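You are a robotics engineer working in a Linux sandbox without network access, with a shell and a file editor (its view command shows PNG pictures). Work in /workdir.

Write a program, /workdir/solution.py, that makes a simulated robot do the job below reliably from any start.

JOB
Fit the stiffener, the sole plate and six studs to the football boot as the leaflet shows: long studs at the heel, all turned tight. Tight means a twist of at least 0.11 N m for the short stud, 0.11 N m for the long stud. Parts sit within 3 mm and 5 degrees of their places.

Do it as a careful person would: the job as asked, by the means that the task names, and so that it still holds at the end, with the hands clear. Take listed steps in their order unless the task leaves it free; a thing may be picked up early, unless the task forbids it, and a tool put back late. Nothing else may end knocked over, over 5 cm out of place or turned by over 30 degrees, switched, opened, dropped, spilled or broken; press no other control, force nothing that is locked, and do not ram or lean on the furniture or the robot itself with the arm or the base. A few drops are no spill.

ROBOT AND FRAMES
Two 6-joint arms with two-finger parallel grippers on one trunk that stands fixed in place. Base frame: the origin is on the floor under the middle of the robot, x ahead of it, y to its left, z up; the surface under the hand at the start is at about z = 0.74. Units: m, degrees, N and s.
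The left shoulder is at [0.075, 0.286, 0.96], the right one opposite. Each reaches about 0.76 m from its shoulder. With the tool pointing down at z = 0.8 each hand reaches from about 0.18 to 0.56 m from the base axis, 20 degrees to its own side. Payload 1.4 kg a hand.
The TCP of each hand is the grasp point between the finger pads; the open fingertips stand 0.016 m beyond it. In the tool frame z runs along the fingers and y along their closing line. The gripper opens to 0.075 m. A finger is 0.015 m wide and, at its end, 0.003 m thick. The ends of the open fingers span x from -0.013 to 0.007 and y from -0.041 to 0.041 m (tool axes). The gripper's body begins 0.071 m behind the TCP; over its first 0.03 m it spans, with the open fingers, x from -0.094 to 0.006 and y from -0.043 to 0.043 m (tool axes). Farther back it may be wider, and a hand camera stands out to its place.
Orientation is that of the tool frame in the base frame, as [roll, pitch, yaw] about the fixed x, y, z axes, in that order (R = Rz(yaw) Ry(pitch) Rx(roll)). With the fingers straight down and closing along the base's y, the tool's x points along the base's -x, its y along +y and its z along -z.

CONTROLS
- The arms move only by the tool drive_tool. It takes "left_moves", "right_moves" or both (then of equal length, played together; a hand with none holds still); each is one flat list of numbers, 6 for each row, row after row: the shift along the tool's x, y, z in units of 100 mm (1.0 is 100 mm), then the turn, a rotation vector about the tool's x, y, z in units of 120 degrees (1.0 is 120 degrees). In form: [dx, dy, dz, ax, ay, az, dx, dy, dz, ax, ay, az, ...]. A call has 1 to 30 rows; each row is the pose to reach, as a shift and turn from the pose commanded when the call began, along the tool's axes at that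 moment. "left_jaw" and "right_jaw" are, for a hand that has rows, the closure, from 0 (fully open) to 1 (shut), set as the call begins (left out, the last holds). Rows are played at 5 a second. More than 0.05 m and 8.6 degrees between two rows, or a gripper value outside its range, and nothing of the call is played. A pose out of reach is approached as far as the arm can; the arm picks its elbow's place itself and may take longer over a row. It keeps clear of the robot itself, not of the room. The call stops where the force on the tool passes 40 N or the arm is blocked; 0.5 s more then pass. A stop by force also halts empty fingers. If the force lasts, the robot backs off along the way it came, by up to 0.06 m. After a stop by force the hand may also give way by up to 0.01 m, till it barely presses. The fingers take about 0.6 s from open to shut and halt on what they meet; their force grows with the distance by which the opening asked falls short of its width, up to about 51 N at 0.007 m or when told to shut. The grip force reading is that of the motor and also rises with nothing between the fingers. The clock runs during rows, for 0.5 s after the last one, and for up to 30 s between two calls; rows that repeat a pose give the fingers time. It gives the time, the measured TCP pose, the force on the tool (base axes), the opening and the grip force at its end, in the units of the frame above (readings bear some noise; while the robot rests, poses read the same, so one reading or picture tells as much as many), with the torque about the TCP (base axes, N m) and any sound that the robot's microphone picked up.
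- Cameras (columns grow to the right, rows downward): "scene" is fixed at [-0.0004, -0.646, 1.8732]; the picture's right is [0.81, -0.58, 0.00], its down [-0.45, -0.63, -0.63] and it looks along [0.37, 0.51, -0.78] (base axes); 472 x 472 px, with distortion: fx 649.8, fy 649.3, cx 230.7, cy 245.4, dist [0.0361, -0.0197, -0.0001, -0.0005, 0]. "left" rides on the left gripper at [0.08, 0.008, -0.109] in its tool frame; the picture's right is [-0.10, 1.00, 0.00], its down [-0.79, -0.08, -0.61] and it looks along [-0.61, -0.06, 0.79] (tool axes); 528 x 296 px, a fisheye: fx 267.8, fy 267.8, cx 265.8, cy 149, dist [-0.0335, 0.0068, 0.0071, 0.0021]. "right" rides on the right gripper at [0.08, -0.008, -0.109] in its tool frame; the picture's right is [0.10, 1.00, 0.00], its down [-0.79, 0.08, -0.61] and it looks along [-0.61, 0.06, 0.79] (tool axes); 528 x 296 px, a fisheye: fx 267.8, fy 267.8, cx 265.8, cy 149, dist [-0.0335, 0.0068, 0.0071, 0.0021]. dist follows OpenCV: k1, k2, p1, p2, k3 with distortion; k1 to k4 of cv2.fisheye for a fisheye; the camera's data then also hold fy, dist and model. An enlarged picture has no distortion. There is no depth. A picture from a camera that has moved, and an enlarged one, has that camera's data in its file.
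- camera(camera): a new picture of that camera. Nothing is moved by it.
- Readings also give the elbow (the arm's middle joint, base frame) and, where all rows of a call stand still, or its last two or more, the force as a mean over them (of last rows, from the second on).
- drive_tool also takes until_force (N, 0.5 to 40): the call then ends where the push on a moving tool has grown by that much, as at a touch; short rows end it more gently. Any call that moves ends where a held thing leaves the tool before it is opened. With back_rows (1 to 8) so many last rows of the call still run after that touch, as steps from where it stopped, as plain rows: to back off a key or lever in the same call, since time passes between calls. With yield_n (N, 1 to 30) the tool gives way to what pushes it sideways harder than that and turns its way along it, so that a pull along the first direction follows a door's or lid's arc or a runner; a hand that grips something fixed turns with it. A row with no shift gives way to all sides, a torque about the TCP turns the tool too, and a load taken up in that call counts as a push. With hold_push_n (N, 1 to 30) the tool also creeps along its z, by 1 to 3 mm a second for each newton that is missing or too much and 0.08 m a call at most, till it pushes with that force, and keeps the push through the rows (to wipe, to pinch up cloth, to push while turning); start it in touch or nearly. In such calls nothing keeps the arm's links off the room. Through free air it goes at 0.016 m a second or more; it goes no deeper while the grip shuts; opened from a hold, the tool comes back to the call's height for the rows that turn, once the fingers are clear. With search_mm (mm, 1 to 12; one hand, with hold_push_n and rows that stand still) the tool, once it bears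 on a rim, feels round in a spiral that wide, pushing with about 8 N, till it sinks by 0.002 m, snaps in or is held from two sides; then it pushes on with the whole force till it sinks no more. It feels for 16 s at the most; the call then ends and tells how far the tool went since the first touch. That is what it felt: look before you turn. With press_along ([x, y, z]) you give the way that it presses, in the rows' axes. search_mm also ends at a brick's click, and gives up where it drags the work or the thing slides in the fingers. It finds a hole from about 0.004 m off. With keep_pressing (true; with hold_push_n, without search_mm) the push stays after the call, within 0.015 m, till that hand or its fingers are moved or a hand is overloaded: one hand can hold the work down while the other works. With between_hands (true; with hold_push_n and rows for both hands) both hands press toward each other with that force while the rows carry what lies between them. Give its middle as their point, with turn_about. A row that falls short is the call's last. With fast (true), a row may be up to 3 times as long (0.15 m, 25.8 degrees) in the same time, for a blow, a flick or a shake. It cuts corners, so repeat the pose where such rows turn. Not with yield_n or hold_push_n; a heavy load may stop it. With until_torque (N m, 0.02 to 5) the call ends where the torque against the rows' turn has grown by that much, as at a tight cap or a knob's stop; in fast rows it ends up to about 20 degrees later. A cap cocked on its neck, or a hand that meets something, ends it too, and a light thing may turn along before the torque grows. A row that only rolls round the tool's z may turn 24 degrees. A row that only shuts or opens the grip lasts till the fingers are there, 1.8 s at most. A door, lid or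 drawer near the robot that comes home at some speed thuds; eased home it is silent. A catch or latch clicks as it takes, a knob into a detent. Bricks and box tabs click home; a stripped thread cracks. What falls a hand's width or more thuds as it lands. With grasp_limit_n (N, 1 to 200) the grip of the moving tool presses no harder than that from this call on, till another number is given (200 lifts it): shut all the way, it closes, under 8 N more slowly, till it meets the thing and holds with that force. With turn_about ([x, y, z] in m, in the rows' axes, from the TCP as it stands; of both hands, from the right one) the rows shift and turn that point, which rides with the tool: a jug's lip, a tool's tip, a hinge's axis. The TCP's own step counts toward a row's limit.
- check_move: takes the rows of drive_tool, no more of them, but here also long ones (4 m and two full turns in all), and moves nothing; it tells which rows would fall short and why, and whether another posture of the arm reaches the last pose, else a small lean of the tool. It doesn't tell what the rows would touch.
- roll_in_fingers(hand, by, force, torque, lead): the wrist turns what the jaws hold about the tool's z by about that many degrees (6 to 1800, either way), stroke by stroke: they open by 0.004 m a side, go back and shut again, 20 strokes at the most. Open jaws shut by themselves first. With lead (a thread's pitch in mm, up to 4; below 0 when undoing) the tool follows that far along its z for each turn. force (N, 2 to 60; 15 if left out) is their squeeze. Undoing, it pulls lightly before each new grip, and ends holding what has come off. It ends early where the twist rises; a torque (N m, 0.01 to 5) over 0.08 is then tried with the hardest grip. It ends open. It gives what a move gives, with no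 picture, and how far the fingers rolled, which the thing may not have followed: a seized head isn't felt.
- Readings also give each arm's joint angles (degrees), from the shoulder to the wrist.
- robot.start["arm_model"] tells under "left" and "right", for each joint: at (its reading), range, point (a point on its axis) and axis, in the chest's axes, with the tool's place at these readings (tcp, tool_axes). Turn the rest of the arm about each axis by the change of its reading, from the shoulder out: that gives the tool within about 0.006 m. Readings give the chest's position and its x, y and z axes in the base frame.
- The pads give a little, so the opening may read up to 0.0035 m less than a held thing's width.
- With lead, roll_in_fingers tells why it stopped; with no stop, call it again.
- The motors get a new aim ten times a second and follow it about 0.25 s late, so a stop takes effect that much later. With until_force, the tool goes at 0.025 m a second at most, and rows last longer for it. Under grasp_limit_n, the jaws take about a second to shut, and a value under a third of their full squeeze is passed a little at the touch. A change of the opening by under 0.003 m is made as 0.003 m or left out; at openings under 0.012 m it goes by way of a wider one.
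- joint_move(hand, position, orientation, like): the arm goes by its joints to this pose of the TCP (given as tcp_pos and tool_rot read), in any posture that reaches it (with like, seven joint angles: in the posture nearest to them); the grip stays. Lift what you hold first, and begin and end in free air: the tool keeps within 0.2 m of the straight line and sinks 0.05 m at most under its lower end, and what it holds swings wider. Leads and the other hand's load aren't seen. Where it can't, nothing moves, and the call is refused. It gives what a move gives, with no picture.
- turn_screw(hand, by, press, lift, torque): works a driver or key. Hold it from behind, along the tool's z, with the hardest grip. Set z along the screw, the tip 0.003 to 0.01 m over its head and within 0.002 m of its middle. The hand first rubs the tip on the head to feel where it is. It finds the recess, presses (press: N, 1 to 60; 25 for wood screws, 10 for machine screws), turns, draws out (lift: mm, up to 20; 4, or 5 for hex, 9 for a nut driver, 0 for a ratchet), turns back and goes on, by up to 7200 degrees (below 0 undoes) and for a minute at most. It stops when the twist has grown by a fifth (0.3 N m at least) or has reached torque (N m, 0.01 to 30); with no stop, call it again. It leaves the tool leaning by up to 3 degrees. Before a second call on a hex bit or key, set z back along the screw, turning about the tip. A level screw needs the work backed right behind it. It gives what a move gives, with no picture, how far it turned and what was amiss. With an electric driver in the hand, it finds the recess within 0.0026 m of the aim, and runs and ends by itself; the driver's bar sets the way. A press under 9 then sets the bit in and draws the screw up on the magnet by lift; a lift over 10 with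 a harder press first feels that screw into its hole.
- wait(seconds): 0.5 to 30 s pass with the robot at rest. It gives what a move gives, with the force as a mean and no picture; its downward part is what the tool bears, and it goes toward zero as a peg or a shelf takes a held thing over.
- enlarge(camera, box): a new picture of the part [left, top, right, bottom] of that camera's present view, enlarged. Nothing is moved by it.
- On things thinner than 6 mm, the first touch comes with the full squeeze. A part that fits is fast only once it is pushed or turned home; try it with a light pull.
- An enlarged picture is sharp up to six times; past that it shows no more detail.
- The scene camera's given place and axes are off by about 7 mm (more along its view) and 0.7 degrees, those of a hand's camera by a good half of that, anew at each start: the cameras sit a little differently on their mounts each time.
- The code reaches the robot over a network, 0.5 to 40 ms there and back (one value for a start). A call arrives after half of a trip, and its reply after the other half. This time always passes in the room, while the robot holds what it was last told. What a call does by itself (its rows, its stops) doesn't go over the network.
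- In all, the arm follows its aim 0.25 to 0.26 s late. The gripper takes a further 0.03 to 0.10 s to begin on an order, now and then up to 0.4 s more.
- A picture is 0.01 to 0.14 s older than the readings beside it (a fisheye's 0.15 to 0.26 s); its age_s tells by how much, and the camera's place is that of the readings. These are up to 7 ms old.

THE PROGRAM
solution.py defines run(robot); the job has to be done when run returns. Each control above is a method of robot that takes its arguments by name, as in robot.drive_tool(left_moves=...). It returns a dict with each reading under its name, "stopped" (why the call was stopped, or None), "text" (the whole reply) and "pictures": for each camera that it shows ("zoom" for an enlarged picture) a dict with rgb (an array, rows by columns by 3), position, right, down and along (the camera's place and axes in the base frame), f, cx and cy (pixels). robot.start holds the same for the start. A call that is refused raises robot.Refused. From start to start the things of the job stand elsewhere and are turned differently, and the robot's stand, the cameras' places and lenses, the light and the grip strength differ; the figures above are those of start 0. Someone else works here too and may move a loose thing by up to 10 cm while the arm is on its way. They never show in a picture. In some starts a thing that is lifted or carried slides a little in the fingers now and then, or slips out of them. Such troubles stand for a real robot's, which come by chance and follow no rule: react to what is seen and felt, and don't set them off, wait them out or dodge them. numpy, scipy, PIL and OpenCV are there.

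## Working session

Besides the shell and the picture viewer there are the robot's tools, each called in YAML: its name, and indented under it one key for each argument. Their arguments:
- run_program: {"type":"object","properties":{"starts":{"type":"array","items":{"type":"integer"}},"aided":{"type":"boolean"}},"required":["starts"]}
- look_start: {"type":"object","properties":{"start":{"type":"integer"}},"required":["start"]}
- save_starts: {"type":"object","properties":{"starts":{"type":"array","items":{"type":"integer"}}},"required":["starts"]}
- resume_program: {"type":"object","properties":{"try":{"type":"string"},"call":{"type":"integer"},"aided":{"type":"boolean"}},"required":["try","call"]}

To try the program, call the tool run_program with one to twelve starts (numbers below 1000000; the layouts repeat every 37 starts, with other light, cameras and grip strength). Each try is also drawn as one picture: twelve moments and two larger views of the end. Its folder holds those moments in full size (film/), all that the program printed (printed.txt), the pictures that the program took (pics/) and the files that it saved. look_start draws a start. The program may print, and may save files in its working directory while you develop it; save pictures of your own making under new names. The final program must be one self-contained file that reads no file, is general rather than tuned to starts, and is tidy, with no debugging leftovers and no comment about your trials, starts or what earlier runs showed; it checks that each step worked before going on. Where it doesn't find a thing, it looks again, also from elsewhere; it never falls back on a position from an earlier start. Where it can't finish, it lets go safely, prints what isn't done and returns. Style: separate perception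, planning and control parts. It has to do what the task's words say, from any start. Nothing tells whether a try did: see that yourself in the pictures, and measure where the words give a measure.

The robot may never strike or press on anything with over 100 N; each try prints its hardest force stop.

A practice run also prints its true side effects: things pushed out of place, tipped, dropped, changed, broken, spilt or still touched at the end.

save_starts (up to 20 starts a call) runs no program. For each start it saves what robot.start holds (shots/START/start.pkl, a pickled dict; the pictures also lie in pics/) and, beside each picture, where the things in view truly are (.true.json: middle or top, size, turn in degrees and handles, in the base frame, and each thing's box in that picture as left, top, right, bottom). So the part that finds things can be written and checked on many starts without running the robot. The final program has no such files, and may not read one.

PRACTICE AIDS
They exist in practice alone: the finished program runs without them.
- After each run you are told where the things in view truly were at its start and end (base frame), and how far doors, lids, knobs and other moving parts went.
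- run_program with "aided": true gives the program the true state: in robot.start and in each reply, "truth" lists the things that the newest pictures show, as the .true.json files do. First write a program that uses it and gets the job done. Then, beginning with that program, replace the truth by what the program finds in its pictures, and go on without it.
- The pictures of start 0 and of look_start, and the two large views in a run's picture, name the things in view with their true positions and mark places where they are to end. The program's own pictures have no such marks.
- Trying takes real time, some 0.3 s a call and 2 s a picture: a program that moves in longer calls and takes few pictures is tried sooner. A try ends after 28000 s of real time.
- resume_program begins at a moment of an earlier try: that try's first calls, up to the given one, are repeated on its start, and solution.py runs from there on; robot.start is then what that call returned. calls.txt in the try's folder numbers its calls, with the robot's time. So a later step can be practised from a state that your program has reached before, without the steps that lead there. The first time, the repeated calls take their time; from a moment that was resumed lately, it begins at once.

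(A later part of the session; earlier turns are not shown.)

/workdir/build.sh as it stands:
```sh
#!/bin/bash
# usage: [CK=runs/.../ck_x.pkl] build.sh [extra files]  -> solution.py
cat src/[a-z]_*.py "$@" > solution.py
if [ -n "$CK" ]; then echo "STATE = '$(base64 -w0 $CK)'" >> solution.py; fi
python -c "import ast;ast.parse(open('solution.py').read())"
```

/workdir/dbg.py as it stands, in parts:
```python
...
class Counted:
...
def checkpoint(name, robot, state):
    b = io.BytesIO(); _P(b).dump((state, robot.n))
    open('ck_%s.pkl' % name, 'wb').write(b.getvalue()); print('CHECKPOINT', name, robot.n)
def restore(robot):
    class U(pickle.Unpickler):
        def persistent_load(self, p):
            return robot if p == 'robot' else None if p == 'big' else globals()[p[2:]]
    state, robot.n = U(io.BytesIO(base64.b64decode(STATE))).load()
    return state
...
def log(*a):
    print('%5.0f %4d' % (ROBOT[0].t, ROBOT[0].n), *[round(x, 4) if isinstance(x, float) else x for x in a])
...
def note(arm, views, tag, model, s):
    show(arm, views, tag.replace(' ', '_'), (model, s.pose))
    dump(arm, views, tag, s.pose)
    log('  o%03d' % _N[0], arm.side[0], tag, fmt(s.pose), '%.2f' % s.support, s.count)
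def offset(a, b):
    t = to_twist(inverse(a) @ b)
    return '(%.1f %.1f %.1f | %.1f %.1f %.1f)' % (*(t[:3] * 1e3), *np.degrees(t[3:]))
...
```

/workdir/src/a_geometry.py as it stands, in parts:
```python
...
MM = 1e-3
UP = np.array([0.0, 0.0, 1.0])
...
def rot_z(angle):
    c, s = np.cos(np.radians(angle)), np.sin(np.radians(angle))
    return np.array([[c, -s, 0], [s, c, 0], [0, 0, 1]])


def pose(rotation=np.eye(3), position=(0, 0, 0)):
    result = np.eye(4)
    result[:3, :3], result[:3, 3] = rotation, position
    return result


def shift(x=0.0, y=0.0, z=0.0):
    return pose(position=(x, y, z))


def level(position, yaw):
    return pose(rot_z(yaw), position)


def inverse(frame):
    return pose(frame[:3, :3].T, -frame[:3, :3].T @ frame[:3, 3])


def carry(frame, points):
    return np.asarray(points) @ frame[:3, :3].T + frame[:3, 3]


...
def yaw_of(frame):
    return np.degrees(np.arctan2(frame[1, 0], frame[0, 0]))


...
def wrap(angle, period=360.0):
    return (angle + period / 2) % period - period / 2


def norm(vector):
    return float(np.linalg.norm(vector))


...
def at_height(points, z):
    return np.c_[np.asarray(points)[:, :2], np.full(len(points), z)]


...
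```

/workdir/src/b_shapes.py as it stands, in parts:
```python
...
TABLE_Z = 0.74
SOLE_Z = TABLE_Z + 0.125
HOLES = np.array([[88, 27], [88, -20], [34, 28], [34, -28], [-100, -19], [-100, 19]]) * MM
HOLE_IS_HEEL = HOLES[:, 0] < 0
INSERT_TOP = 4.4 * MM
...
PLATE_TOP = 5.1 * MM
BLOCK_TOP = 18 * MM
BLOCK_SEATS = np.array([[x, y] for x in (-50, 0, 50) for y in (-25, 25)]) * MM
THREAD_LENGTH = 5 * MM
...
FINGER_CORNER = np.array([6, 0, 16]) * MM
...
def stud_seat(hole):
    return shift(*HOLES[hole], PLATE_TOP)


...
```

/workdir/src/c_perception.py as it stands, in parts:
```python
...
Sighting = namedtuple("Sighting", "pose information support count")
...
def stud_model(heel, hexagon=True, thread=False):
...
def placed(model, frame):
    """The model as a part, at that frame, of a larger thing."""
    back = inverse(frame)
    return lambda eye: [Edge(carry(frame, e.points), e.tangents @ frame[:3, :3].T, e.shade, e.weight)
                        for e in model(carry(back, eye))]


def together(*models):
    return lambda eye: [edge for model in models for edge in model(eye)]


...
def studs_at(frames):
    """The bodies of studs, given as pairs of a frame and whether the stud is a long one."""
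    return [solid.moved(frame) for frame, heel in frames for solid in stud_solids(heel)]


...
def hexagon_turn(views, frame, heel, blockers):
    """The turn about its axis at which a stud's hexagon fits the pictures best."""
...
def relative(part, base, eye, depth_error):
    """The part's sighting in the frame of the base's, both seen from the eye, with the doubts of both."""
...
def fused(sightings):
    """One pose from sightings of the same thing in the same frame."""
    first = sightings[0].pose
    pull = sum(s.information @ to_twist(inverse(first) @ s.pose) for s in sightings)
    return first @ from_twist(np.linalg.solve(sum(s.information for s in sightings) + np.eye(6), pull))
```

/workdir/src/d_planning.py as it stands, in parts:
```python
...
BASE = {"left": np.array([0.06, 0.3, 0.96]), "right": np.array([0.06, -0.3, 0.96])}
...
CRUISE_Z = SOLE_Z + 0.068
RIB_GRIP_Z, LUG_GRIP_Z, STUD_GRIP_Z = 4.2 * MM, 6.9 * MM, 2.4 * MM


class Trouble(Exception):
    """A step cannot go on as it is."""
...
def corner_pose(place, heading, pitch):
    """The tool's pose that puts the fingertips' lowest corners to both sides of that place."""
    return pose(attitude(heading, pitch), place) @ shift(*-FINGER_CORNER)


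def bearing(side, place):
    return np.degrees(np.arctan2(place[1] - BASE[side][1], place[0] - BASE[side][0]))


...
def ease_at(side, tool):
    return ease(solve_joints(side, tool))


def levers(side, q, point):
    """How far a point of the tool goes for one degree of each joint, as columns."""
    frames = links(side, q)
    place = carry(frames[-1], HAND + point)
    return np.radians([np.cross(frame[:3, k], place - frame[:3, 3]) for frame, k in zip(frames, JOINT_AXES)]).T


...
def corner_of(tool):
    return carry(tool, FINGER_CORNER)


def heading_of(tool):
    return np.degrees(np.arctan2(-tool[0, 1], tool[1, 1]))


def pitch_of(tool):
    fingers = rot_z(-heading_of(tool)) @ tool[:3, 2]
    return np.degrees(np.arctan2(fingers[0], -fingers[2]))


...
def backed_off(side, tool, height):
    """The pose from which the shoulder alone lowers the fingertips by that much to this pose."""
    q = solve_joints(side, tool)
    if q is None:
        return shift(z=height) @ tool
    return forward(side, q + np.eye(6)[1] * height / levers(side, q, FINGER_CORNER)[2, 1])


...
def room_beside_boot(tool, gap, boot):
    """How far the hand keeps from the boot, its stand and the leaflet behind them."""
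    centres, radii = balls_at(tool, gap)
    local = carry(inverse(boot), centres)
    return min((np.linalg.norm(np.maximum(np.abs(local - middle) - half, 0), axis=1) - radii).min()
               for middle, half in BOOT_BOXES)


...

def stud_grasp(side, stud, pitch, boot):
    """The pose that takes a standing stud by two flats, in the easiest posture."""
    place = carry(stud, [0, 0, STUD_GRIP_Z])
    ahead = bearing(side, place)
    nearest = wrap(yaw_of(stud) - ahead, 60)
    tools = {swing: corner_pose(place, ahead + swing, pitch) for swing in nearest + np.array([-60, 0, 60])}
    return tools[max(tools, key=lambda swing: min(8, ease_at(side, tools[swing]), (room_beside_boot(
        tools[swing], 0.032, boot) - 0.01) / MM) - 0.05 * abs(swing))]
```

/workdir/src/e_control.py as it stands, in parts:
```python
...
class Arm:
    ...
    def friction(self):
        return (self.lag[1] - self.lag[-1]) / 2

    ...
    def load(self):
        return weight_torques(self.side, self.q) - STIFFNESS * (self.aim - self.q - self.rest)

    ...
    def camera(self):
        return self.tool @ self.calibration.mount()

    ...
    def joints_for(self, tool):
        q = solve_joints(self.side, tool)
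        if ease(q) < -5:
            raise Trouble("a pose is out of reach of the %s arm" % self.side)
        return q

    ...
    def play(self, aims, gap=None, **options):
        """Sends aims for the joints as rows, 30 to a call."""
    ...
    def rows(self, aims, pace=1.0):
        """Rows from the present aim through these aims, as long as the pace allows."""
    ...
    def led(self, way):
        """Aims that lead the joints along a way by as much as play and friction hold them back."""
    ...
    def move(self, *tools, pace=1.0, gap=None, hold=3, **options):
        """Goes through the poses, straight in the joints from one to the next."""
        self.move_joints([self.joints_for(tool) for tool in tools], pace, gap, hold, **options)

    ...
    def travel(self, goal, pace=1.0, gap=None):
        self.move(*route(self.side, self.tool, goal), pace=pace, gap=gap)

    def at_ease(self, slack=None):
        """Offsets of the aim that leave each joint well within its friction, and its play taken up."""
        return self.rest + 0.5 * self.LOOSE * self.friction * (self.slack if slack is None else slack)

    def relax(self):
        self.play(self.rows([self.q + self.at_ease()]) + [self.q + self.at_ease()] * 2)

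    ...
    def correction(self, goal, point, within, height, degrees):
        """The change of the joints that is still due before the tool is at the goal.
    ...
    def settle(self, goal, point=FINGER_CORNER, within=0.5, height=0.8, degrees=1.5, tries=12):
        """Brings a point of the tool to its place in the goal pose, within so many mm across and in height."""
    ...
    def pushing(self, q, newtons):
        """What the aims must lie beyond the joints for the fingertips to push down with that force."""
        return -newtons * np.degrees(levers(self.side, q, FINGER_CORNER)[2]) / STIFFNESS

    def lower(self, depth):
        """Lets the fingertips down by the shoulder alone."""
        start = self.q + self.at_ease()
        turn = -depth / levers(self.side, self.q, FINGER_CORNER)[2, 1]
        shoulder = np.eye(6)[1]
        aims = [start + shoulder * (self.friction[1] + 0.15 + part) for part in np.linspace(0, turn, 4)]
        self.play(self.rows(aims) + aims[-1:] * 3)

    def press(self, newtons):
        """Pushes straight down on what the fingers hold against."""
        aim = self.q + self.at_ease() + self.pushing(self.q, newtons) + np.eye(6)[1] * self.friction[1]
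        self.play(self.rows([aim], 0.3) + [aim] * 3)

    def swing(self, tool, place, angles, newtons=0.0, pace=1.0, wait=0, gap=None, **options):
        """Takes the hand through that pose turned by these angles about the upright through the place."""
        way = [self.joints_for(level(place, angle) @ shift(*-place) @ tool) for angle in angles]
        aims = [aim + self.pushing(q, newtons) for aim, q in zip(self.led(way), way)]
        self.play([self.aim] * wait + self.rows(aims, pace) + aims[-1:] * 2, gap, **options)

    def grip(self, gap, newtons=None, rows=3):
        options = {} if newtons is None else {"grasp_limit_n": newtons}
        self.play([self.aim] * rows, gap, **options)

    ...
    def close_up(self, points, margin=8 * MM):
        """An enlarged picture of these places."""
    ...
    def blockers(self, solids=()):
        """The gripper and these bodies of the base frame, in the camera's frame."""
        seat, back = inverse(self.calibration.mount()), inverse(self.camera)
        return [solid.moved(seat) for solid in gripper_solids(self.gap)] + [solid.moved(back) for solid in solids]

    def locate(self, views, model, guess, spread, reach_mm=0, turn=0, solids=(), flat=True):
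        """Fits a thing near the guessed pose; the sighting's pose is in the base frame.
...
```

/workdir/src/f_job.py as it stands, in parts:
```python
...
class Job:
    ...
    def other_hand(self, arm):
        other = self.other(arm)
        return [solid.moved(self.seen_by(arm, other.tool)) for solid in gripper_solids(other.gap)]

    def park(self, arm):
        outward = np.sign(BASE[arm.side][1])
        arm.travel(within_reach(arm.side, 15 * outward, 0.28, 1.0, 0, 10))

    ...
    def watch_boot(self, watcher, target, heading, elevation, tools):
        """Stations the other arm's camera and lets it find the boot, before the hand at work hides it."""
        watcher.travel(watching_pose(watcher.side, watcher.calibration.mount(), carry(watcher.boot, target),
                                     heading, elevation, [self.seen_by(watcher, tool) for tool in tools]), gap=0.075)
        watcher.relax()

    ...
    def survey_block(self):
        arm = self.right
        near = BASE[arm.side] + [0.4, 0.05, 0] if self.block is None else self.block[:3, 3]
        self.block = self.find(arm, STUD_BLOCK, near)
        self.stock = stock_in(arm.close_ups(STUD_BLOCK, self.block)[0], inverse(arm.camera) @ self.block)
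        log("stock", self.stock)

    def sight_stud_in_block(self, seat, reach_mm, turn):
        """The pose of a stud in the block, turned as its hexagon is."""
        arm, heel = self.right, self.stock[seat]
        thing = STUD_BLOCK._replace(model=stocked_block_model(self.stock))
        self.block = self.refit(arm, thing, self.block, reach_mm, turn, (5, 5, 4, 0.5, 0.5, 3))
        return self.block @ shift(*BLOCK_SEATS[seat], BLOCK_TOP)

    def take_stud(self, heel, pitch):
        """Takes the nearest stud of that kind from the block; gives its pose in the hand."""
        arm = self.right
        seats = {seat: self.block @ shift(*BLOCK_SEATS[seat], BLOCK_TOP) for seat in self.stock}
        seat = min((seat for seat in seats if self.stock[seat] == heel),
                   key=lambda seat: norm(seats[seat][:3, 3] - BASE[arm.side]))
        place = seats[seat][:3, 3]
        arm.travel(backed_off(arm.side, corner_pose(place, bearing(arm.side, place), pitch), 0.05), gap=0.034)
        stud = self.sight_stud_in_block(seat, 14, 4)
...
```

View /workdir/v/a.png

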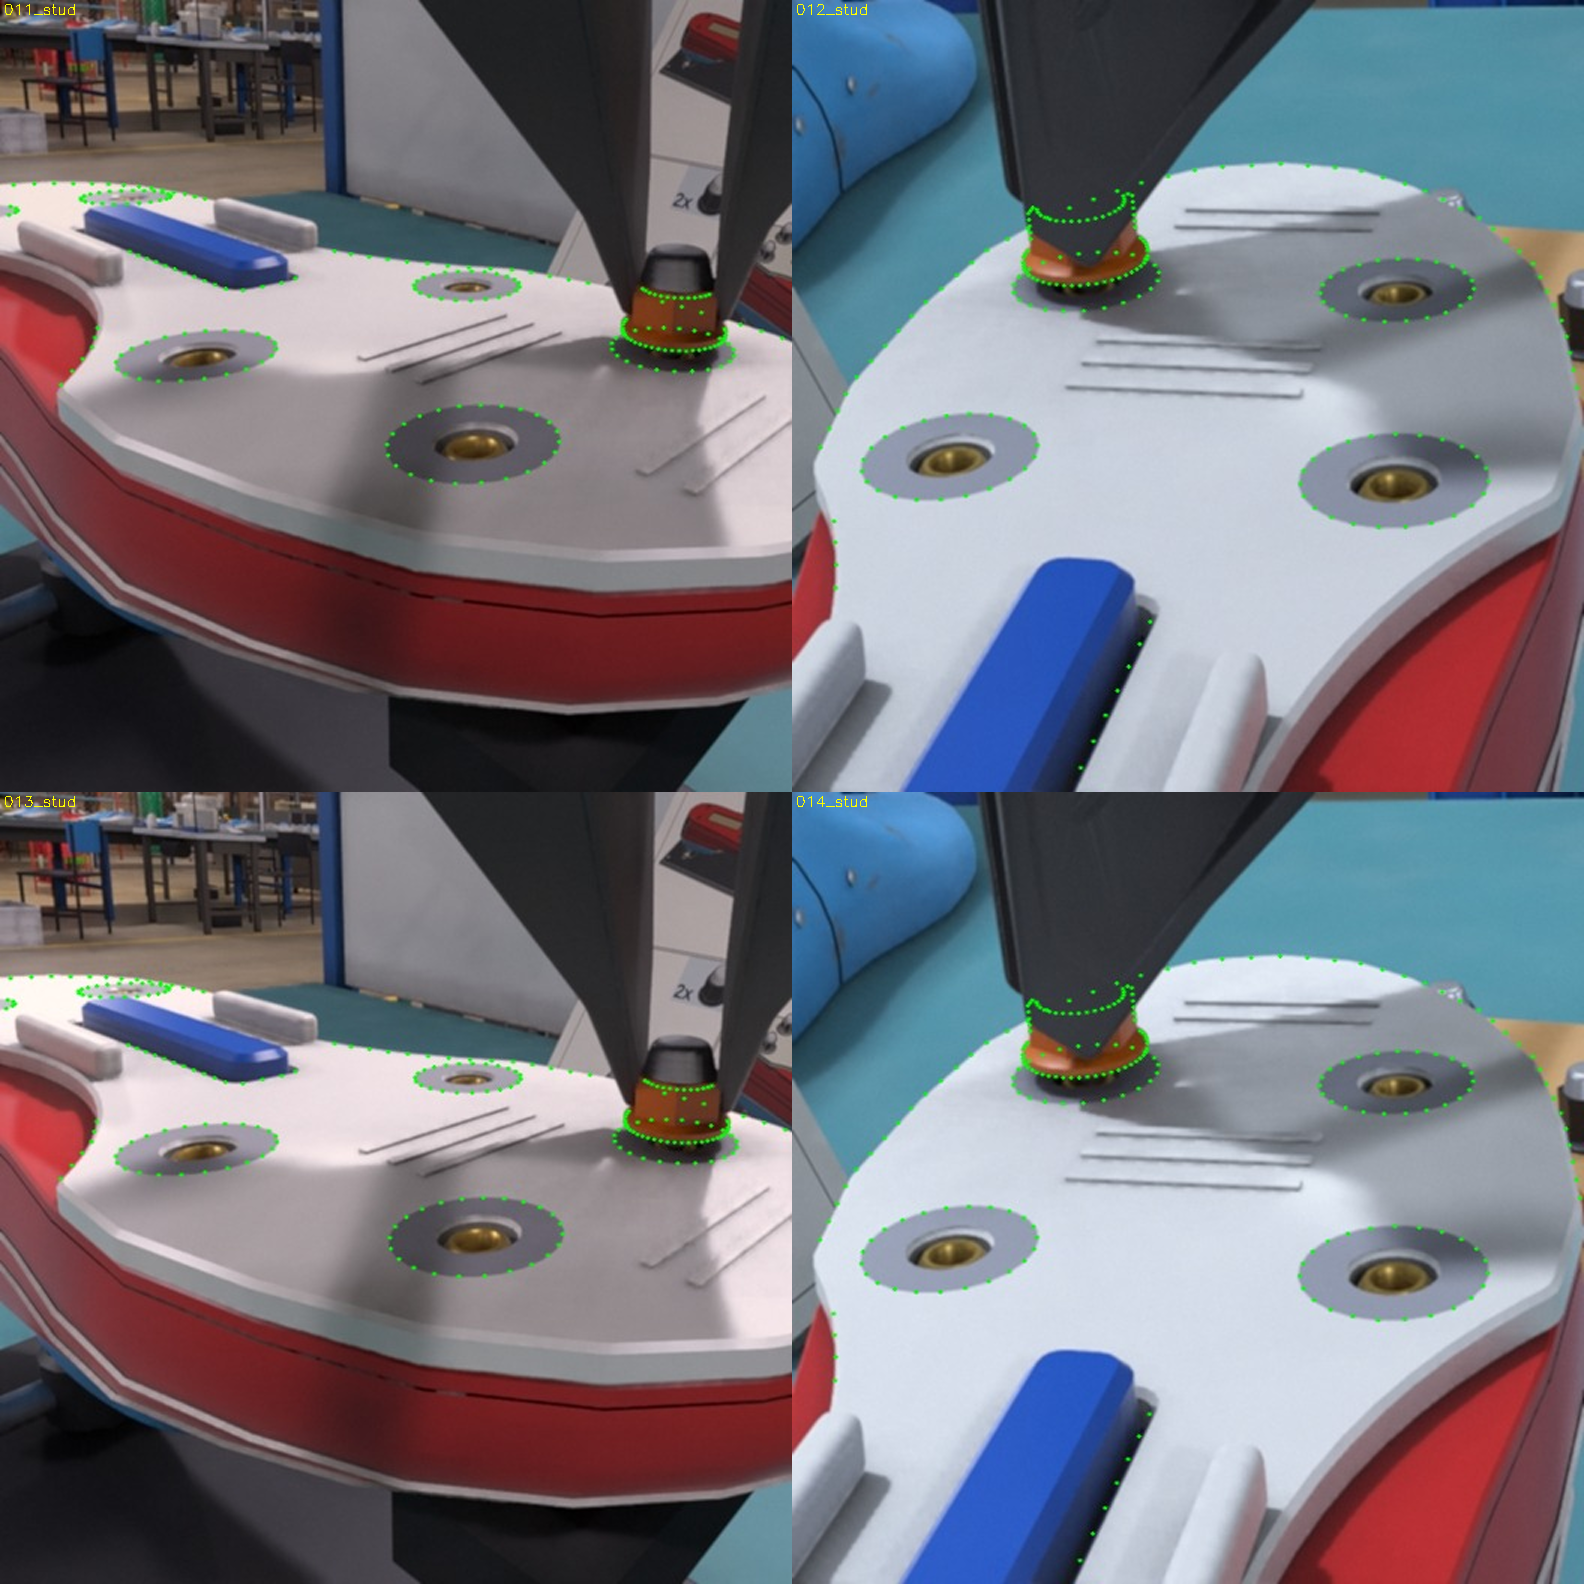

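```bash
cd /workdir && cat > t4.py <<'EOF'
from lib import *
boot=level([.531,0,SOLE_Z],-90)
def sweep(side, place, span, pitches, cap=10):
    headings=np.arange(-120,121,5); count=span//5+1; options=[]
    for pitch in pitches:
        eases=[ease_at(side,corner_pose(place,h,pitch)) for h in headings]
        for k in range(len(headings)-count+1):
            e=min(eases[k:k+count])
            options.append((min(cap,e)-.15*pitch-.01*abs(headings[k]+span/2-bearing(side,place)),pitch,headings[k],e))
    return max(options)
for hole in range(6):
    place=carry(boot@stud_seat(hole),[0,0,.004])
    for side in('right','left'):
        print(hole,side,'bearing %.0f'%bearing(side,place),[np.round(sweep(side,place,s,(25,30,35,40,45,50))[1:],1) for s in (30,70,130)])
L=pickle.load(open('layouts.pkl','rb'))
print(type(L), L[0] if isinstance(L,list) else list(L.items())[0])
EOF
python t4.py
```

```text
0 right bearing 23 [array([30. , 10. , 10.6]), array([ 35. , -10. ,  11.6]), array([ 50. , -40. ,   3.5])]
0 left bearing -38 [array([ 50. , -55. ,  10.4]), array([ 50. , -75. ,   1.5]), array([ 50., -10., -inf])]
1 right bearing 25 [array([25. , 10. , 15.2]), array([ 25., -10.,  13.]), array([ 35. , -40. ,  10.5])]
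1 left bearing -41 [array([ 45. , -55. ,  14.3]), array([ 50. , -75. ,  12.8]), array([ 50., -10., -inf])]
2 right bearing 28 [array([35. , 15. , 10.3]), array([40. , -5. , 10.4]), array([ 50. , -35. ,  -8.9])]
2 left bearing -34 [array([ 45. , -50. ,  12.9]), array([ 50. , -70. ,  11.3]), array([ 50., -10., -inf])]
3 right bearing 31 [array([25., 15., 11.]), array([30. , -5. , 13.1]), array([ 45. , -35. ,   9.4])]
3 left bearing -37 [array([ 35. , -50. ,  12.9]), array([ 40. , -70. ,  12.9]), array([  50. , -100. ,   -1.9])]
4 right bearing 42 [array([45. , 25. , 12.1]), array([50. ,  5. , 10.4]), array([ 50., -10., -inf])]
4 left bearing -24 [array([ 25., -40.,  16.]), array([ 25. , -60. ,  13.7]), array([ 35., -90.,  11.])]
5 right bearing 39 [array([50. , 25. , 10.4]), array([50.,  5.,  2.]), array([ 50., -10., -inf])]
5 left bearing -22 [array([ 30. , -35. ,  13.4]), array([ 30. , -55. ,   9.8]), array([ 50. , -85. ,   6.9])]
<class 'dict'> (0, {'stiffener': {'name': 'stiffener', 'centre': [0.663, 0.283, 0.746], 'size': [0.09, 0.026, 0.012], 'yaw': -58.0, 'tilt': 0, 'foot_top_z': [0.74, 0.752]}, 'sole plate': {'name': 'sole plate', 'centre': [0.46, 0.34, 0.746], 'size': [0.28, 0.099, 0.012], 'yaw': -82.0, 'tilt': 0, 'foot_top_z': [0.74, 0.752], 'box': [362, 92, 484, 155]}, 'short stud': {'name': 'short stud', 'centre': [0.428, -0.248, 0.763], 'size': [0.019, 0.019, 0.02], 'yaw': -78.0, 'tilt': 0, 'foot_top_z': [0.753, 0.773], 'box': [122, 143, 132, 153]}, 'long stud': {'name': 'long stud', 'centre': [0.439, -0.297, 0.765], 'size': [0.019, 0.019, 0.024], 'yaw': -78.0, 'tilt': 0, 'foot_top_z': [0.753, 0.777], 'box': [107, 149, 116, 159]}, 'stud block': {'name': 'stud block', 'centre': [0.404, -0.254, 0.749], 'size': [0.15, 0.1, 0.018], 'yaw': -78.0, 'tilt': 0, 'foot_top_z':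 [0.74, 0.758], 'box': [87, 97, 165, 164]}})
```

```bash
cd /workdir && cat > t4.py <<'EOF'
from lib import *
boot=level([.531,0,SOLE_Z],-90)
L=pickle.load(open('layouts.pkl','rb'))
rng=np.random.default_rng(0)
for moved in (0,.1):
  for pitch in (30,35,40,45,50):
    E=[];R=[]
    for s,l in L.items():
        if 'stud block' not in l: continue
        b=l['stud block']; a=rng.uniform(0,360)
        B=level(np.array([*b['centre'][:2],TABLE_Z])+rot_z(a)[:,0]*moved,b['yaw'])
        if moved and abs(B[1,3])<.2: continue
        for seat in BLOCK_SEATS:
            t=stud_grasp('right',B@shift(*seat,BLOCK_TOP)@pose(rot_z(30)),pitch,boot)
            E.append(min(ease_at('right',t),ease_at('right',shift(z=.04)@t)));R.append(room_beside_boot(t,.032,boot)*1e3)
    print(moved,pitch,len(E),np.percentile(np.maximum(E,-99),[0,2,5,20,50]).round(1),np.percentile(R,[0,2,5,20]).round(1))
EOF
python t4.py
```

```text
0 30 198 [ 6.3  7.1  7.9 15.2 24.8] [-10.2  -2.    6.8  28.2]
0 35 198 [ 6.3  6.9  8.  13.5 19.7] [-3.1  8.  16.  36. ]
0 40 198 [ 2.9  7.   7.8 10.7 17.4] [ 6.1 11.9 20.8 41.1]
0 45 198 [-1.9  4.9  6.4  9.1 15.8] [ 9.5 17.6 24.1 41.9]
0 50 198 [-9.2  0.9  3.6  8.9 14.9] [ 9.7 17.2 19.9 40.4]
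0.1 30 144 [-99.   -0.1   5.4  11.2  20.8] [-16.5 -11.5   5.8  54.4]
0.1 35 126 [ 4.1  6.   6.5 11.  23. ] [-12.   -4.6  16.4  51.9]
0.1 40 144 [-1.9  0.1  5.4 10.6 16.5] [-7.7 15.9 35.7 77.7]
0.1 45 132 [-7.  -1.8  0.6  7.5 17.4] [-5.3 14.5 23.8 70.6]
0.1 50 144 [-12.   -6.2  -1.1   7.6  14.8] [-2.4 11.3 21.  60.3]
```

```bash
cd /workdir && python - <<'EOF'
import re
p='src/d_planning.py'; s=open(p).read()
i=s.index('def stud_grasp')
s=s[:i]+'''def stud_grasp(side, stud, pitch, boot):
    """The ease of taking a standing stud by two flats with that pitch, and the best heading for it."""
    place = carry(stud, [0, 0, STUD_GRIP_Z])
    ahead = bearing(side, place)
    options = []
    for swing in wrap(yaw_of(stud) - ahead, 60) + np.array([-60, 0, 60]):
        tool = corner_pose(place, ahead + swing, pitch)
        options.append((min(8, ease_at(side, tool), (room_beside_boot(tool, 0.032, boot) - 0.008) / MM)
                        - 0.04 * abs(swing), ahead + swing))
    return max(options)


def sweep(side, place, pitch, span):
    """The ease and the lowest heading of the easiest turn of that span round a standing stud."""
    headings = round(bearing(side, place)) + np.arange(-60, 61, 5)
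    eases = [ease_at(side, corner_pose(place, heading, pitch)) for heading in headings]
    count = span // 5 + 1
    return max((min(eases[k:k + count]), headings[k]) for k in range(len(headings) - count + 1))


def stud_transfer(side, stud, seat, boot):
    """The pitch, the heading in the block and the heading on the boot with which to move a stud."""
    options = []
    for pitch in (35, 40, 45, 50):
        taking, heading = stud_grasp(side, stud, pitch, boot)
        setting, low = sweep(side, seat[:3, 3], pitch, FIRST_TURN)
        options.append((min(taking, setting) - 0.1 * abs(pitch - 39), pitch, heading, low + FIRST_TURN))
    return max(options)[1:]


def stroke_plan(side, seat):
    """The pitch and the lowest heading for the strokes that turn a stud."""
    options = {pitch: sweep(side, seat[:3, 3], pitch, STROKE + 10) for pitch in (35, 40, 45)}
    pitch = max(options, key=lambda pitch: min(10, options[pitch][0]) - 0.1 * pitch)
    return pitch, options[pitch][1]

'''
s=s.replace("RIB_GRIP_Z, LUG_GRIP_Z, STUD_GRIP_Z = 4.2 * MM, 6.9 * MM, 2.4 * MM\n","RIB_GRIP_Z, LUG_GRIP_Z, STUD_GRIP_Z = 4.2 * MM, 6.9 * MM, 2.6 * MM\nFIRST_TURN, STROKE = 30, 60\n")
open(p,'w').write(s)

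p='src/e_control.py'; s=open(p).read()
i=s.index('    def lower(self'); j=s.index('    def press(self')
s=s[:i]+'''    def lower(self, depth):
        """Lets the fingertips down by the shoulder alone, or up if the depth is negative."""
        start = self.q + self.at_ease()
        turn = -depth / levers(self.side, self.q, FINGER_CORNER)[2, 1]
        slip = np.sign(depth) * (self.friction[1] + 0.15)
        aims = [start + np.eye(6)[1] * (slip + part) for part in np.linspace(0, turn, 4)]
        self.play(self.rows(aims) + aims[-1:] * 3)

'''+s[j:]
i=s.index('    def swing(self'); j=s.index('    def grip(self')
s=s[:i]+'''    def swing(self, tool, place, first, last, newtons=0.0, wait=0, gap=None, **options):
        """Takes the hand through that pose, turned from first to last about the upright through the place."""
        angles = np.linspace(first, last, 1 + max(1, int(np.ceil(abs(last - first) / 7))))[1:]
        way = [self.joints_for(level(place, angle) @ shift(*-place) @ tool) for angle in angles]
        aims = [aim + self.pushing(q, newtons) for aim, q in zip(self.led(way), way)]
        self.play([self.aim] * wait + self.rows(aims) + aims[-1:] * 2, gap, **options)

    @property
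    def twist(self):
        """The torque on the tool about the upright, with the joints' friction in it."""
        return self.reply[self.side + "_moment"][2]

'''+s[j:]
open(p,'w').write(s)

p='src/f_job.py'; s=open(p).read()
i=s.index('    def take_stud(self')
s=s[:i]+'''    def take_stud(self, hole):
        """Takes the nearest stud of the right kind from the block; gives its pose in the hand and over the boot."""
        arm, heel = self.right, HOLE_IS_HEEL[hole]
        seats = {seat: self.block @ shift(*BLOCK_SEATS[seat], BLOCK_TOP) for seat in self.stock}
        seat = min((seat for seat in seats if self.stock[seat] == heel),
                   key=lambda seat: norm(seats[seat][:3, 3] - BASE[arm.side]))
        place = seats[seat][:3, 3]
        arm.travel(backed_off(arm.side, corner_pose(place, bearing(arm.side, place), 38), 0.05), gap=0.034)
        stud = self.sight_stud_in_block(seat, 14, 4)
        views = [arm.close_up([carry(stud, [0, 0, 6 * MM])], 14 * MM)]
        stud = arm.locate(views, stud_model(heel, hexagon=False), stud, (1, 1, 1, 0.2, 0.2, 0.01)).pose
        turn = pose(rot_z(hexagon_turn(views, inverse(arm.camera) @ stud, heel, arm.blockers())))
        note(arm, views, "hex", stud_model(heel), Sighting(stud @ turn, 0, 0, 0))
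        stud = self.block @ shift(*BLOCK_SEATS[seat], BLOCK_TOP) @ turn
        pitch, heading, setting = stud_transfer(arm.side, stud, arm.boot @ stud_seat(hole), arm.boot)
        log("transfer", seat, pitch, heading, setting)
        goal = corner_pose(carry(stud, [0, 0, STUD_GRIP_Z]), heading, pitch)
        arm.move(shift(z=0.03) @ goal, shift(z=0.012) @ goal, backed_off(arm.side, goal, 0.006), pace=0.4)
        for _ in range(4):
            stud = self.sight_stud_in_block(seat, 3, 1) @ turn
            goal = corner_pose(carry(stud, [0, 0, STUD_GRIP_Z]), heading, pitch)
            log("approach", offset(level(corner_of(goal), heading), level(corner_of(arm.tool), heading_of(arm.tool))), pitch_of(arm.tool))
            if not arm.correction(goal, FINGER_CORNER, 1.1, 0.8, 3).any():
                break
            arm.settle(goal, within=0.8, height=0.6, degrees=3, tries=6)
        arm.grip(0.0, 200, rows=6)
        log("gap", arm.gap)
        tool = arm.tool
        aside = (corner_of(tool) - stud[:3, 3]) @ tool[:3, 1]
        held = inverse(tool) @ level(stud[:3, 3] + aside * tool[:3, 1], heading_of(tool))
        arm.move(*[shift(z=height) @ tool for height in (0.01, 0.02, 0.04)], pace=0.3)
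        del self.stock[seat]
        return held, setting

    def sight_stud(self, arm, hole, guess, reach_mm=3, spread=(1, 1, 1, 1.5, 1.5, 4)):
        """Where a stud is on the boot, as this camera sees it beside the plate's washers, and where the boot is."""
        heel = HOLE_IS_HEEL[hole]
        near = HOLES[HOLE_IS_HEEL == heel]
        hidden = self.other_hand(arm) + studs_at([(arm.boot @ stud_seat(k), HOLE_IS_HEEL[k]) for k in self.fitted])
        views = [arm.close_up(carry(arm.boot, np.vstack([at_height(near, PLATE_TOP), guess[:3, 3] + 6 * MM * UP])), 15 * MM)]
        plate = arm.locate(views, plate_model, arm.boot, (2, 2, 2, 0.4, 0.4, 0.4), 4, 0,
                           hidden + studs_at([(arm.boot @ guess, heel)]), False)
        stud = arm.locate(views, stud_model(heel, thread=True), plate.pose @ guess, spread, reach_mm, 0, hidden, False)
        note(arm, views, "stud", together(stud_model(heel), placed(plate_model, inverse(stud.pose) @ plate.pose)), stud)
        log("      plate %.2f %d" % (plate.support, plate.count), offset(arm.boot, plate.pose), offset(stud_seat(hole), inverse(plate.pose) @ stud.pose))
        return relative(stud, plate, arm.camera[:3, 3], 0.03), plate.pose

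    def start_stud(self, hole, held, heading):
        """Sets the held stud into its thread and lets it go; gives the heading of its flats on the boot."""
        arm, seat, tip = self.right, stud_seat(hole), np.array([0, 0, -THREAD_LENGTH])
        upright = arm.boot @ seat @ pose(rot_z(heading - yaw_of(arm.boot))) @ inverse(held)
        arm.travel(backed_off(arm.side, upright, 0.035), pace=0.6)
        for attempt in range(5):
            arm.move(backed_off(arm.side, shift(z=0.005) @ upright, 0.007), pace=0.3)
            for _ in range(7):
                guess = inverse(arm.boot) @ arm.tool @ held
                where = fused([self.sight_stud(eye, hole, guess)[0] for eye in (arm, self.left)])
                miss = carry(seat, [0, 0, INSERT_TOP - PLATE_TOP]) - carry(where, tip)
                log("hover", "miss", miss * 1e3, offset(seat, where), "model", offset(seat, guess))
                goal = backed_off(arm.side, shift(*(arm.boot[:3, :3] @ miss)) @ arm.tool, 0.004)
                if not arm.correction(goal, carry(held, tip), 0.45, 2.0, 3).any():
                    break
                arm.settle(goal, carry(held, tip), 0.3, 1.5, 3, tries=5)
            arm.lower(0.003 - miss[2])
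            arm.press(4)
            guess = inverse(arm.boot) @ arm.tool @ held
            log("pressed", offset(seat, fused([self.sight_stud(eye, hole, guess)[0] for eye in (arm, self.left)])), "model", offset(seat, guess))
            arm.swing(arm.tool, (arm.tool @ held)[:3, 3], 0, -FIRST_TURN, 4)
            arm.relax()
            height = corner_of(arm.tool)[2]
            arm.lower(-0.007)
            log("pulled", (corner_of(arm.tool)[2] - height) * 1e3)
            if corner_of(arm.tool)[2] - height < 0.003:
                break
        else:
            raise Trouble("a stud doesn't take in its thread")
        arm.relax()
        flats = heading_of(arm.tool) - yaw_of(arm.boot)
        arm.grip(0.03)
        arm.move(backed_off(arm.side, arm.tool, 0.025), pace=0.4)
        return flats

    def screw_home(self, arm, hole, flats):
        """Runs a started stud in, stroke by stroke, and turns it tight."""
        seat = stud_seat(hole)
        pitch, low = stroke_plan(arm.side, arm.boot @ seat)
        heading = low + 10 + (flats + yaw_of(arm.boot) - low - 10) % 60
        arm.travel(backed_off(arm.side, corner_pose((arm.boot @ seat)[:3, 3], heading, pitch), 0.03), gap=0.03) if arm is self.left else arm.move(backed_off(arm.side, corner_pose((arm.boot @ seat)[:3, 3], heading, pitch), 0.025), pace=0.5)
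        height, free, snug, fix = 3 * MM, [], False, np.zeros(3)
        for stroke in range(45):
            if stroke % 7 < 2 and (stroke < 2 or stroke % 7 == 1):
                stud, boot = self.sight_stud(arm, hole, seat @ level(height * UP, flats), 2, (0.3, 0.3, 1, 0.3, 0.3, 4))
                log("standing", offset(seat, stud.pose), height * 1e3)
                height = np.clip((inverse(seat) @ stud.pose)[2, 3], 0, 3.5 * MM)
            place = carry(boot @ seat, [0, 0, height + 3.4 * MM])
            tool = corner_pose(place, 0, pitch)
            if stroke == 0:
                arm.move(backed_off(arm.side, corner_pose(place, heading, pitch), 0.003), pace=0.3)
                arm.settle(corner_pose(place, heading, pitch), within=1.5, height=1.2, degrees=3, tries=5)
            first = heading
            if not snug:
                try:
                    arm.swing(tool, place, heading, low, wait=6, gap=0, grasp_limit_n=12, until_torque=0.15)
                    snug = len(free) > 3 and arm.twist > np.median(free) + 0.1
                    free.append(arm.twist)
                except Trouble as e:
                    log(e, arm.reply["text"][:300])
                    snug = True
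                heading = heading_of(arm.tool)
                state(arm, "turned", place)
            if snug:
                arm.grip(0, 200, rows=4)
                twists = []
                for goal in np.arange(heading - 4, low - 2, -4):
                    arm.swing(tool, place, goal + 4, goal)
                    twists.append(arm.twist - np.median(free))
                    state(arm, "step %.2f" % twists[-1], place)
                    if len(twists) > 1 and np.mean(twists[-2:]) > 0.22:
                        arm.relax()
                        arm.grip(0.03)
                        arm.move(backed_off(arm.side, arm.tool, 0.025), pace=0.4)
                        stud, boot = self.sight_stud(arm, hole, seat @ level(0 * UP, heading_of(arm.tool) - yaw_of(arm.boot)), 2, (0.3, 0.3, 1, 0.3, 0.3, 4))
                        log("tight", offset(seat, stud.pose))
                        return
                snug = len(twists) < 8 or max(twists[-3:]) > 0.06
                arm.relax()
            now = heading_of(arm.tool)
            height = max(0, height - (first - now) / 360 * 0.7 * MM)
            heading, flats = now + 60, now - yaw_of(arm.boot)
            arm.swing(corner_pose(place + fix, 0, pitch), place + fix, now, heading, wait=2, gap=0.03)
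            state(arm, "back", place)
            fix = fix + 0.7 * (place - corner_of(arm.tool))
        raise Trouble("a stud doesn't get tight")

    def fit_stud(self, hole):
        arm = self.right
        seat = arm.boot @ stud_seat(hole)
        ahead = bearing(arm.side, seat[:3, 3])
        self.watch_boot(self.left, stud_seat(hole)[:3, 3], -60, 27, [
            corner_pose(carry(seat, [0, 0, z]), ahead + swing, 40) for swing in (-35, 0, 35) for z in (0, 0.05)])
        held, heading = self.take_stud(hole)
        checkpoint("held%d" % hole, self.robot, (self, held, heading))
        flats = self.start_stud(hole, held, heading)
        checkpoint("started%d" % hole, self.robot, (self, flats))
        if HOLE_IS_HEEL[hole]:
            self.park(arm)
            arm = self.left
        self.screw_home(arm, hole, flats)
        self.fitted.append(hole)
'''
open(p,'w').write(s)
EOF
cat >> dbg.py <<'EOF'
def state(arm, tag, place):
    r = arm.reply; s = arm.side
    log('   ', tag, 'c', (corner_of(arm.tool) - place) * 1e3, 'hd %.1f' % heading_of(arm.tool), 'lag', arm.aim - arm.q - arm.rest, 'gap', arm.gap, r[s + '_grip_force'], 'M', r[s + '_moment'], 'F', r[s + '_force'], [x for x in r['text'].split('\n') if 'sound' in x or 'hear' in x or 'crack' in x])
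EOF
cat > exp10.py <<'EOF'

def run(robot):
    robot = Counted(robot); job = restore(robot); job.fitted = []
    for arm in (job.left, job.right): arm.kick[1][0] = arm.kick[-1][0] = .42
    job.block = None
    job.survey_block()
    for hole in (0, 5, 4):
        job.fit_stud(hole)
        checkpoint('done%d' % hole, robot, job)
EOF
CK=runs/019_start1/ck_plate.pkl ./build.sh dbg.py exp10.py; ls runs/019_start1/ | head -3
```

```text
calls.txt
ck_cal.pkl
ck_plate.pkl
```

resume_program:
  try: "019_start1"
  call: 230

```text
start 1: the program crashed; ended at 1082 s after 434 calls; force stops 0; side effects: boot stud4 is still touched; picture: runs/029_start1/film.png
truly, at the start (base frame, m): stiffener middle [0.495, 0.224, 0.746], turned -111.0 degrees; sole plate middle [0.362, 0.278, 0.746], turned -75.0 degrees; short stud middle [0.51, -0.268, 0.763], turned -97.0 degrees; short stud middle [0.499, -0.367, 0.763], turned -97.0 degrees; short stud middle [0.56, -0.274, 0.763], turned -97.0 degrees; short stud middle [0.554, -0.323, 0.763], turned -97.0 degrees; long stud middle [0.505, -0.317, 0.765], turned -97.0 degrees; long stud middle [0.548, -0.373, 0.765], turned -97.0 degrees
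truly, at the end (base frame, m): stiffener middle [0.53, 0.031, 0.869], turned -90.0 degrees; sole plate middle [0.53, -0.001, 0.871], turned -90.0 degrees; short stud middle [0.51, -0.269, 0.763], turned -96.0 degrees; short stud middle [0.557, -0.088, 0.875], turned 86.0 degrees; short stud middle [0.56, -0.274, 0.763], turned -96.0 degrees; short stud middle [0.554, -0.324, 0.763], turned -96.0 degrees; long stud middle [0.541, 0.09, 0.893], turned -61.0 degrees; long stud middle [0.548, -0.374, 0.765], turned -96.0 degrees; leaflet middle [0.81, -0.075, 0.873], turned -101.0 degrees; stud block middle [0.529, -0.321, 0.749], turned -96.0 degrees
 1029  631 hover miss [-2.32 -2.14 -7.53] (2.5 1.9 11.8 | 2.9 -2.2 146.2) model (3.5 -0.6 11.1 | 5.5 -2.0 145.8)
 1040  637   o097 r stud [557.64 105.07 870.66] yaw 58.5 tilt 4.2 0.62 42
 1040  637       plate 0.69 45 (-0.4 -1.6 0.1 | -0.4 0.1 0.0) (3.3 -1.5 4.4 | 3.9 -4.5 148.0)
 1040  638   o098 l stud [547.48  99.79 872.26] yaw 56.7 tilt 4.0 0.53 20
 1040  638       plate 0.98 102 (0.1 1.0 0.0 | -0.3 -0.2 -0.2) (1.9 -1.1 5.1 | 4.8 -3.2 146.2)
 1040  638 hover miss [-2.53  0.29 -0.27] (2.7 -0.6 4.6 | 4.6 -4.2 146.4) model (2.5 -2.5 4.6 | 5.7 -3.3 146.6)
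 1051  644   o099 r stud [559.44 104.93 875.25] yaw 56.7 tilt 5.1 0.51 35
 1051  644       plate 0.90 63 (-0.0 -1.7 -0.1 | -0.3 0.2 -0.0) (3.1 0.3 9.1 | 6.5 -2.3 146.2)
 1051  645   o100 l stud [549.81 100.43 877.07] yaw 54.9 tilt 4.3 0.41 18
 1051  645       plate 0.98 130 (0.1 1.0 0.2 | -0.4 -0.2 -0.2) (1.3 1.2 9.9 | 5.6 -2.8 144.4)
 1051  645 hover miss [-1.35 -1.6  -4.95] (1.7 1.4 9.2 | 6.0 -1.7 145.6) model (2.2 -0.4 9.8 | 6.2 -4.1 146.6)
 1062  651   o101 r stud [555.71 108.17 875.01] yaw 59.2 tilt 6.8 0.53 36
 1062  651       plate 0.87 60 (0.5 -1.5 0.2 | -0.3 0.1 -0.0) (-0.7 -3.5 8.6 | 8.9 -2.1 148.6)
 1062  652   o102 l stud [545.84 104.08 876.69] yaw 58.7 tilt 4.8 0.47 23
 1062  652       plate 0.96 113 (0.0 1.0 0.2 | -0.3 -0.2 -0.2) (-2.4 -2.7 9.4 | 6.5 -2.4 148.2)
 1062  652 hover miss [ 2.44  2.31 -4.52] (-2.0 -2.5 8.8 | 7.7 -1.3 148.5) model (-1.3 -4.1 9.5 | 8.3 -3.5 149.0)
 1077  660   o103 r stud [559.83 104.19 869.48] yaw 57.5 tilt 7.2 0.41 28
 1077  660       plate 0.60 35 (-2.0 -1.8 0.2 | 0.6 0.1 0.1) (5.9 1.2 2.8 | 8.1 -3.8 146.6)
 1077  661   o104 l stud [549.99  98.45 871.98] yaw 60.0 tilt 5.4 0.50 23
 1077  661       plate 0.98 106 (0.4 1.2 -0.2 | -0.3 -0.2 -0.2) (2.9 1.2 5.1 | 7.3 -2.7 149.4)
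 1077  661 pressed (6.9 3.2 3.2 | 7.8 -3.1 147.0) model (4.2 -1.2 4.9 | 8.3 -3.7 148.9)
 1082  664 pulled 11.2493
Traceback (most recent call last):
  File "solution.py", line 1716, in run
    job.fit_stud(hole)
    ~~~~~~~~~~~~^^^^^^
  File "solution.py", line 1628, in fit_stud
    flats = self.start_stud(hole, held, heading)
  File "solution.py", line 1561, in start_stud
    raise Trouble("a stud doesn't take in its thread")
<run_path>.Trouble: a stud doesn't take in its thread
```

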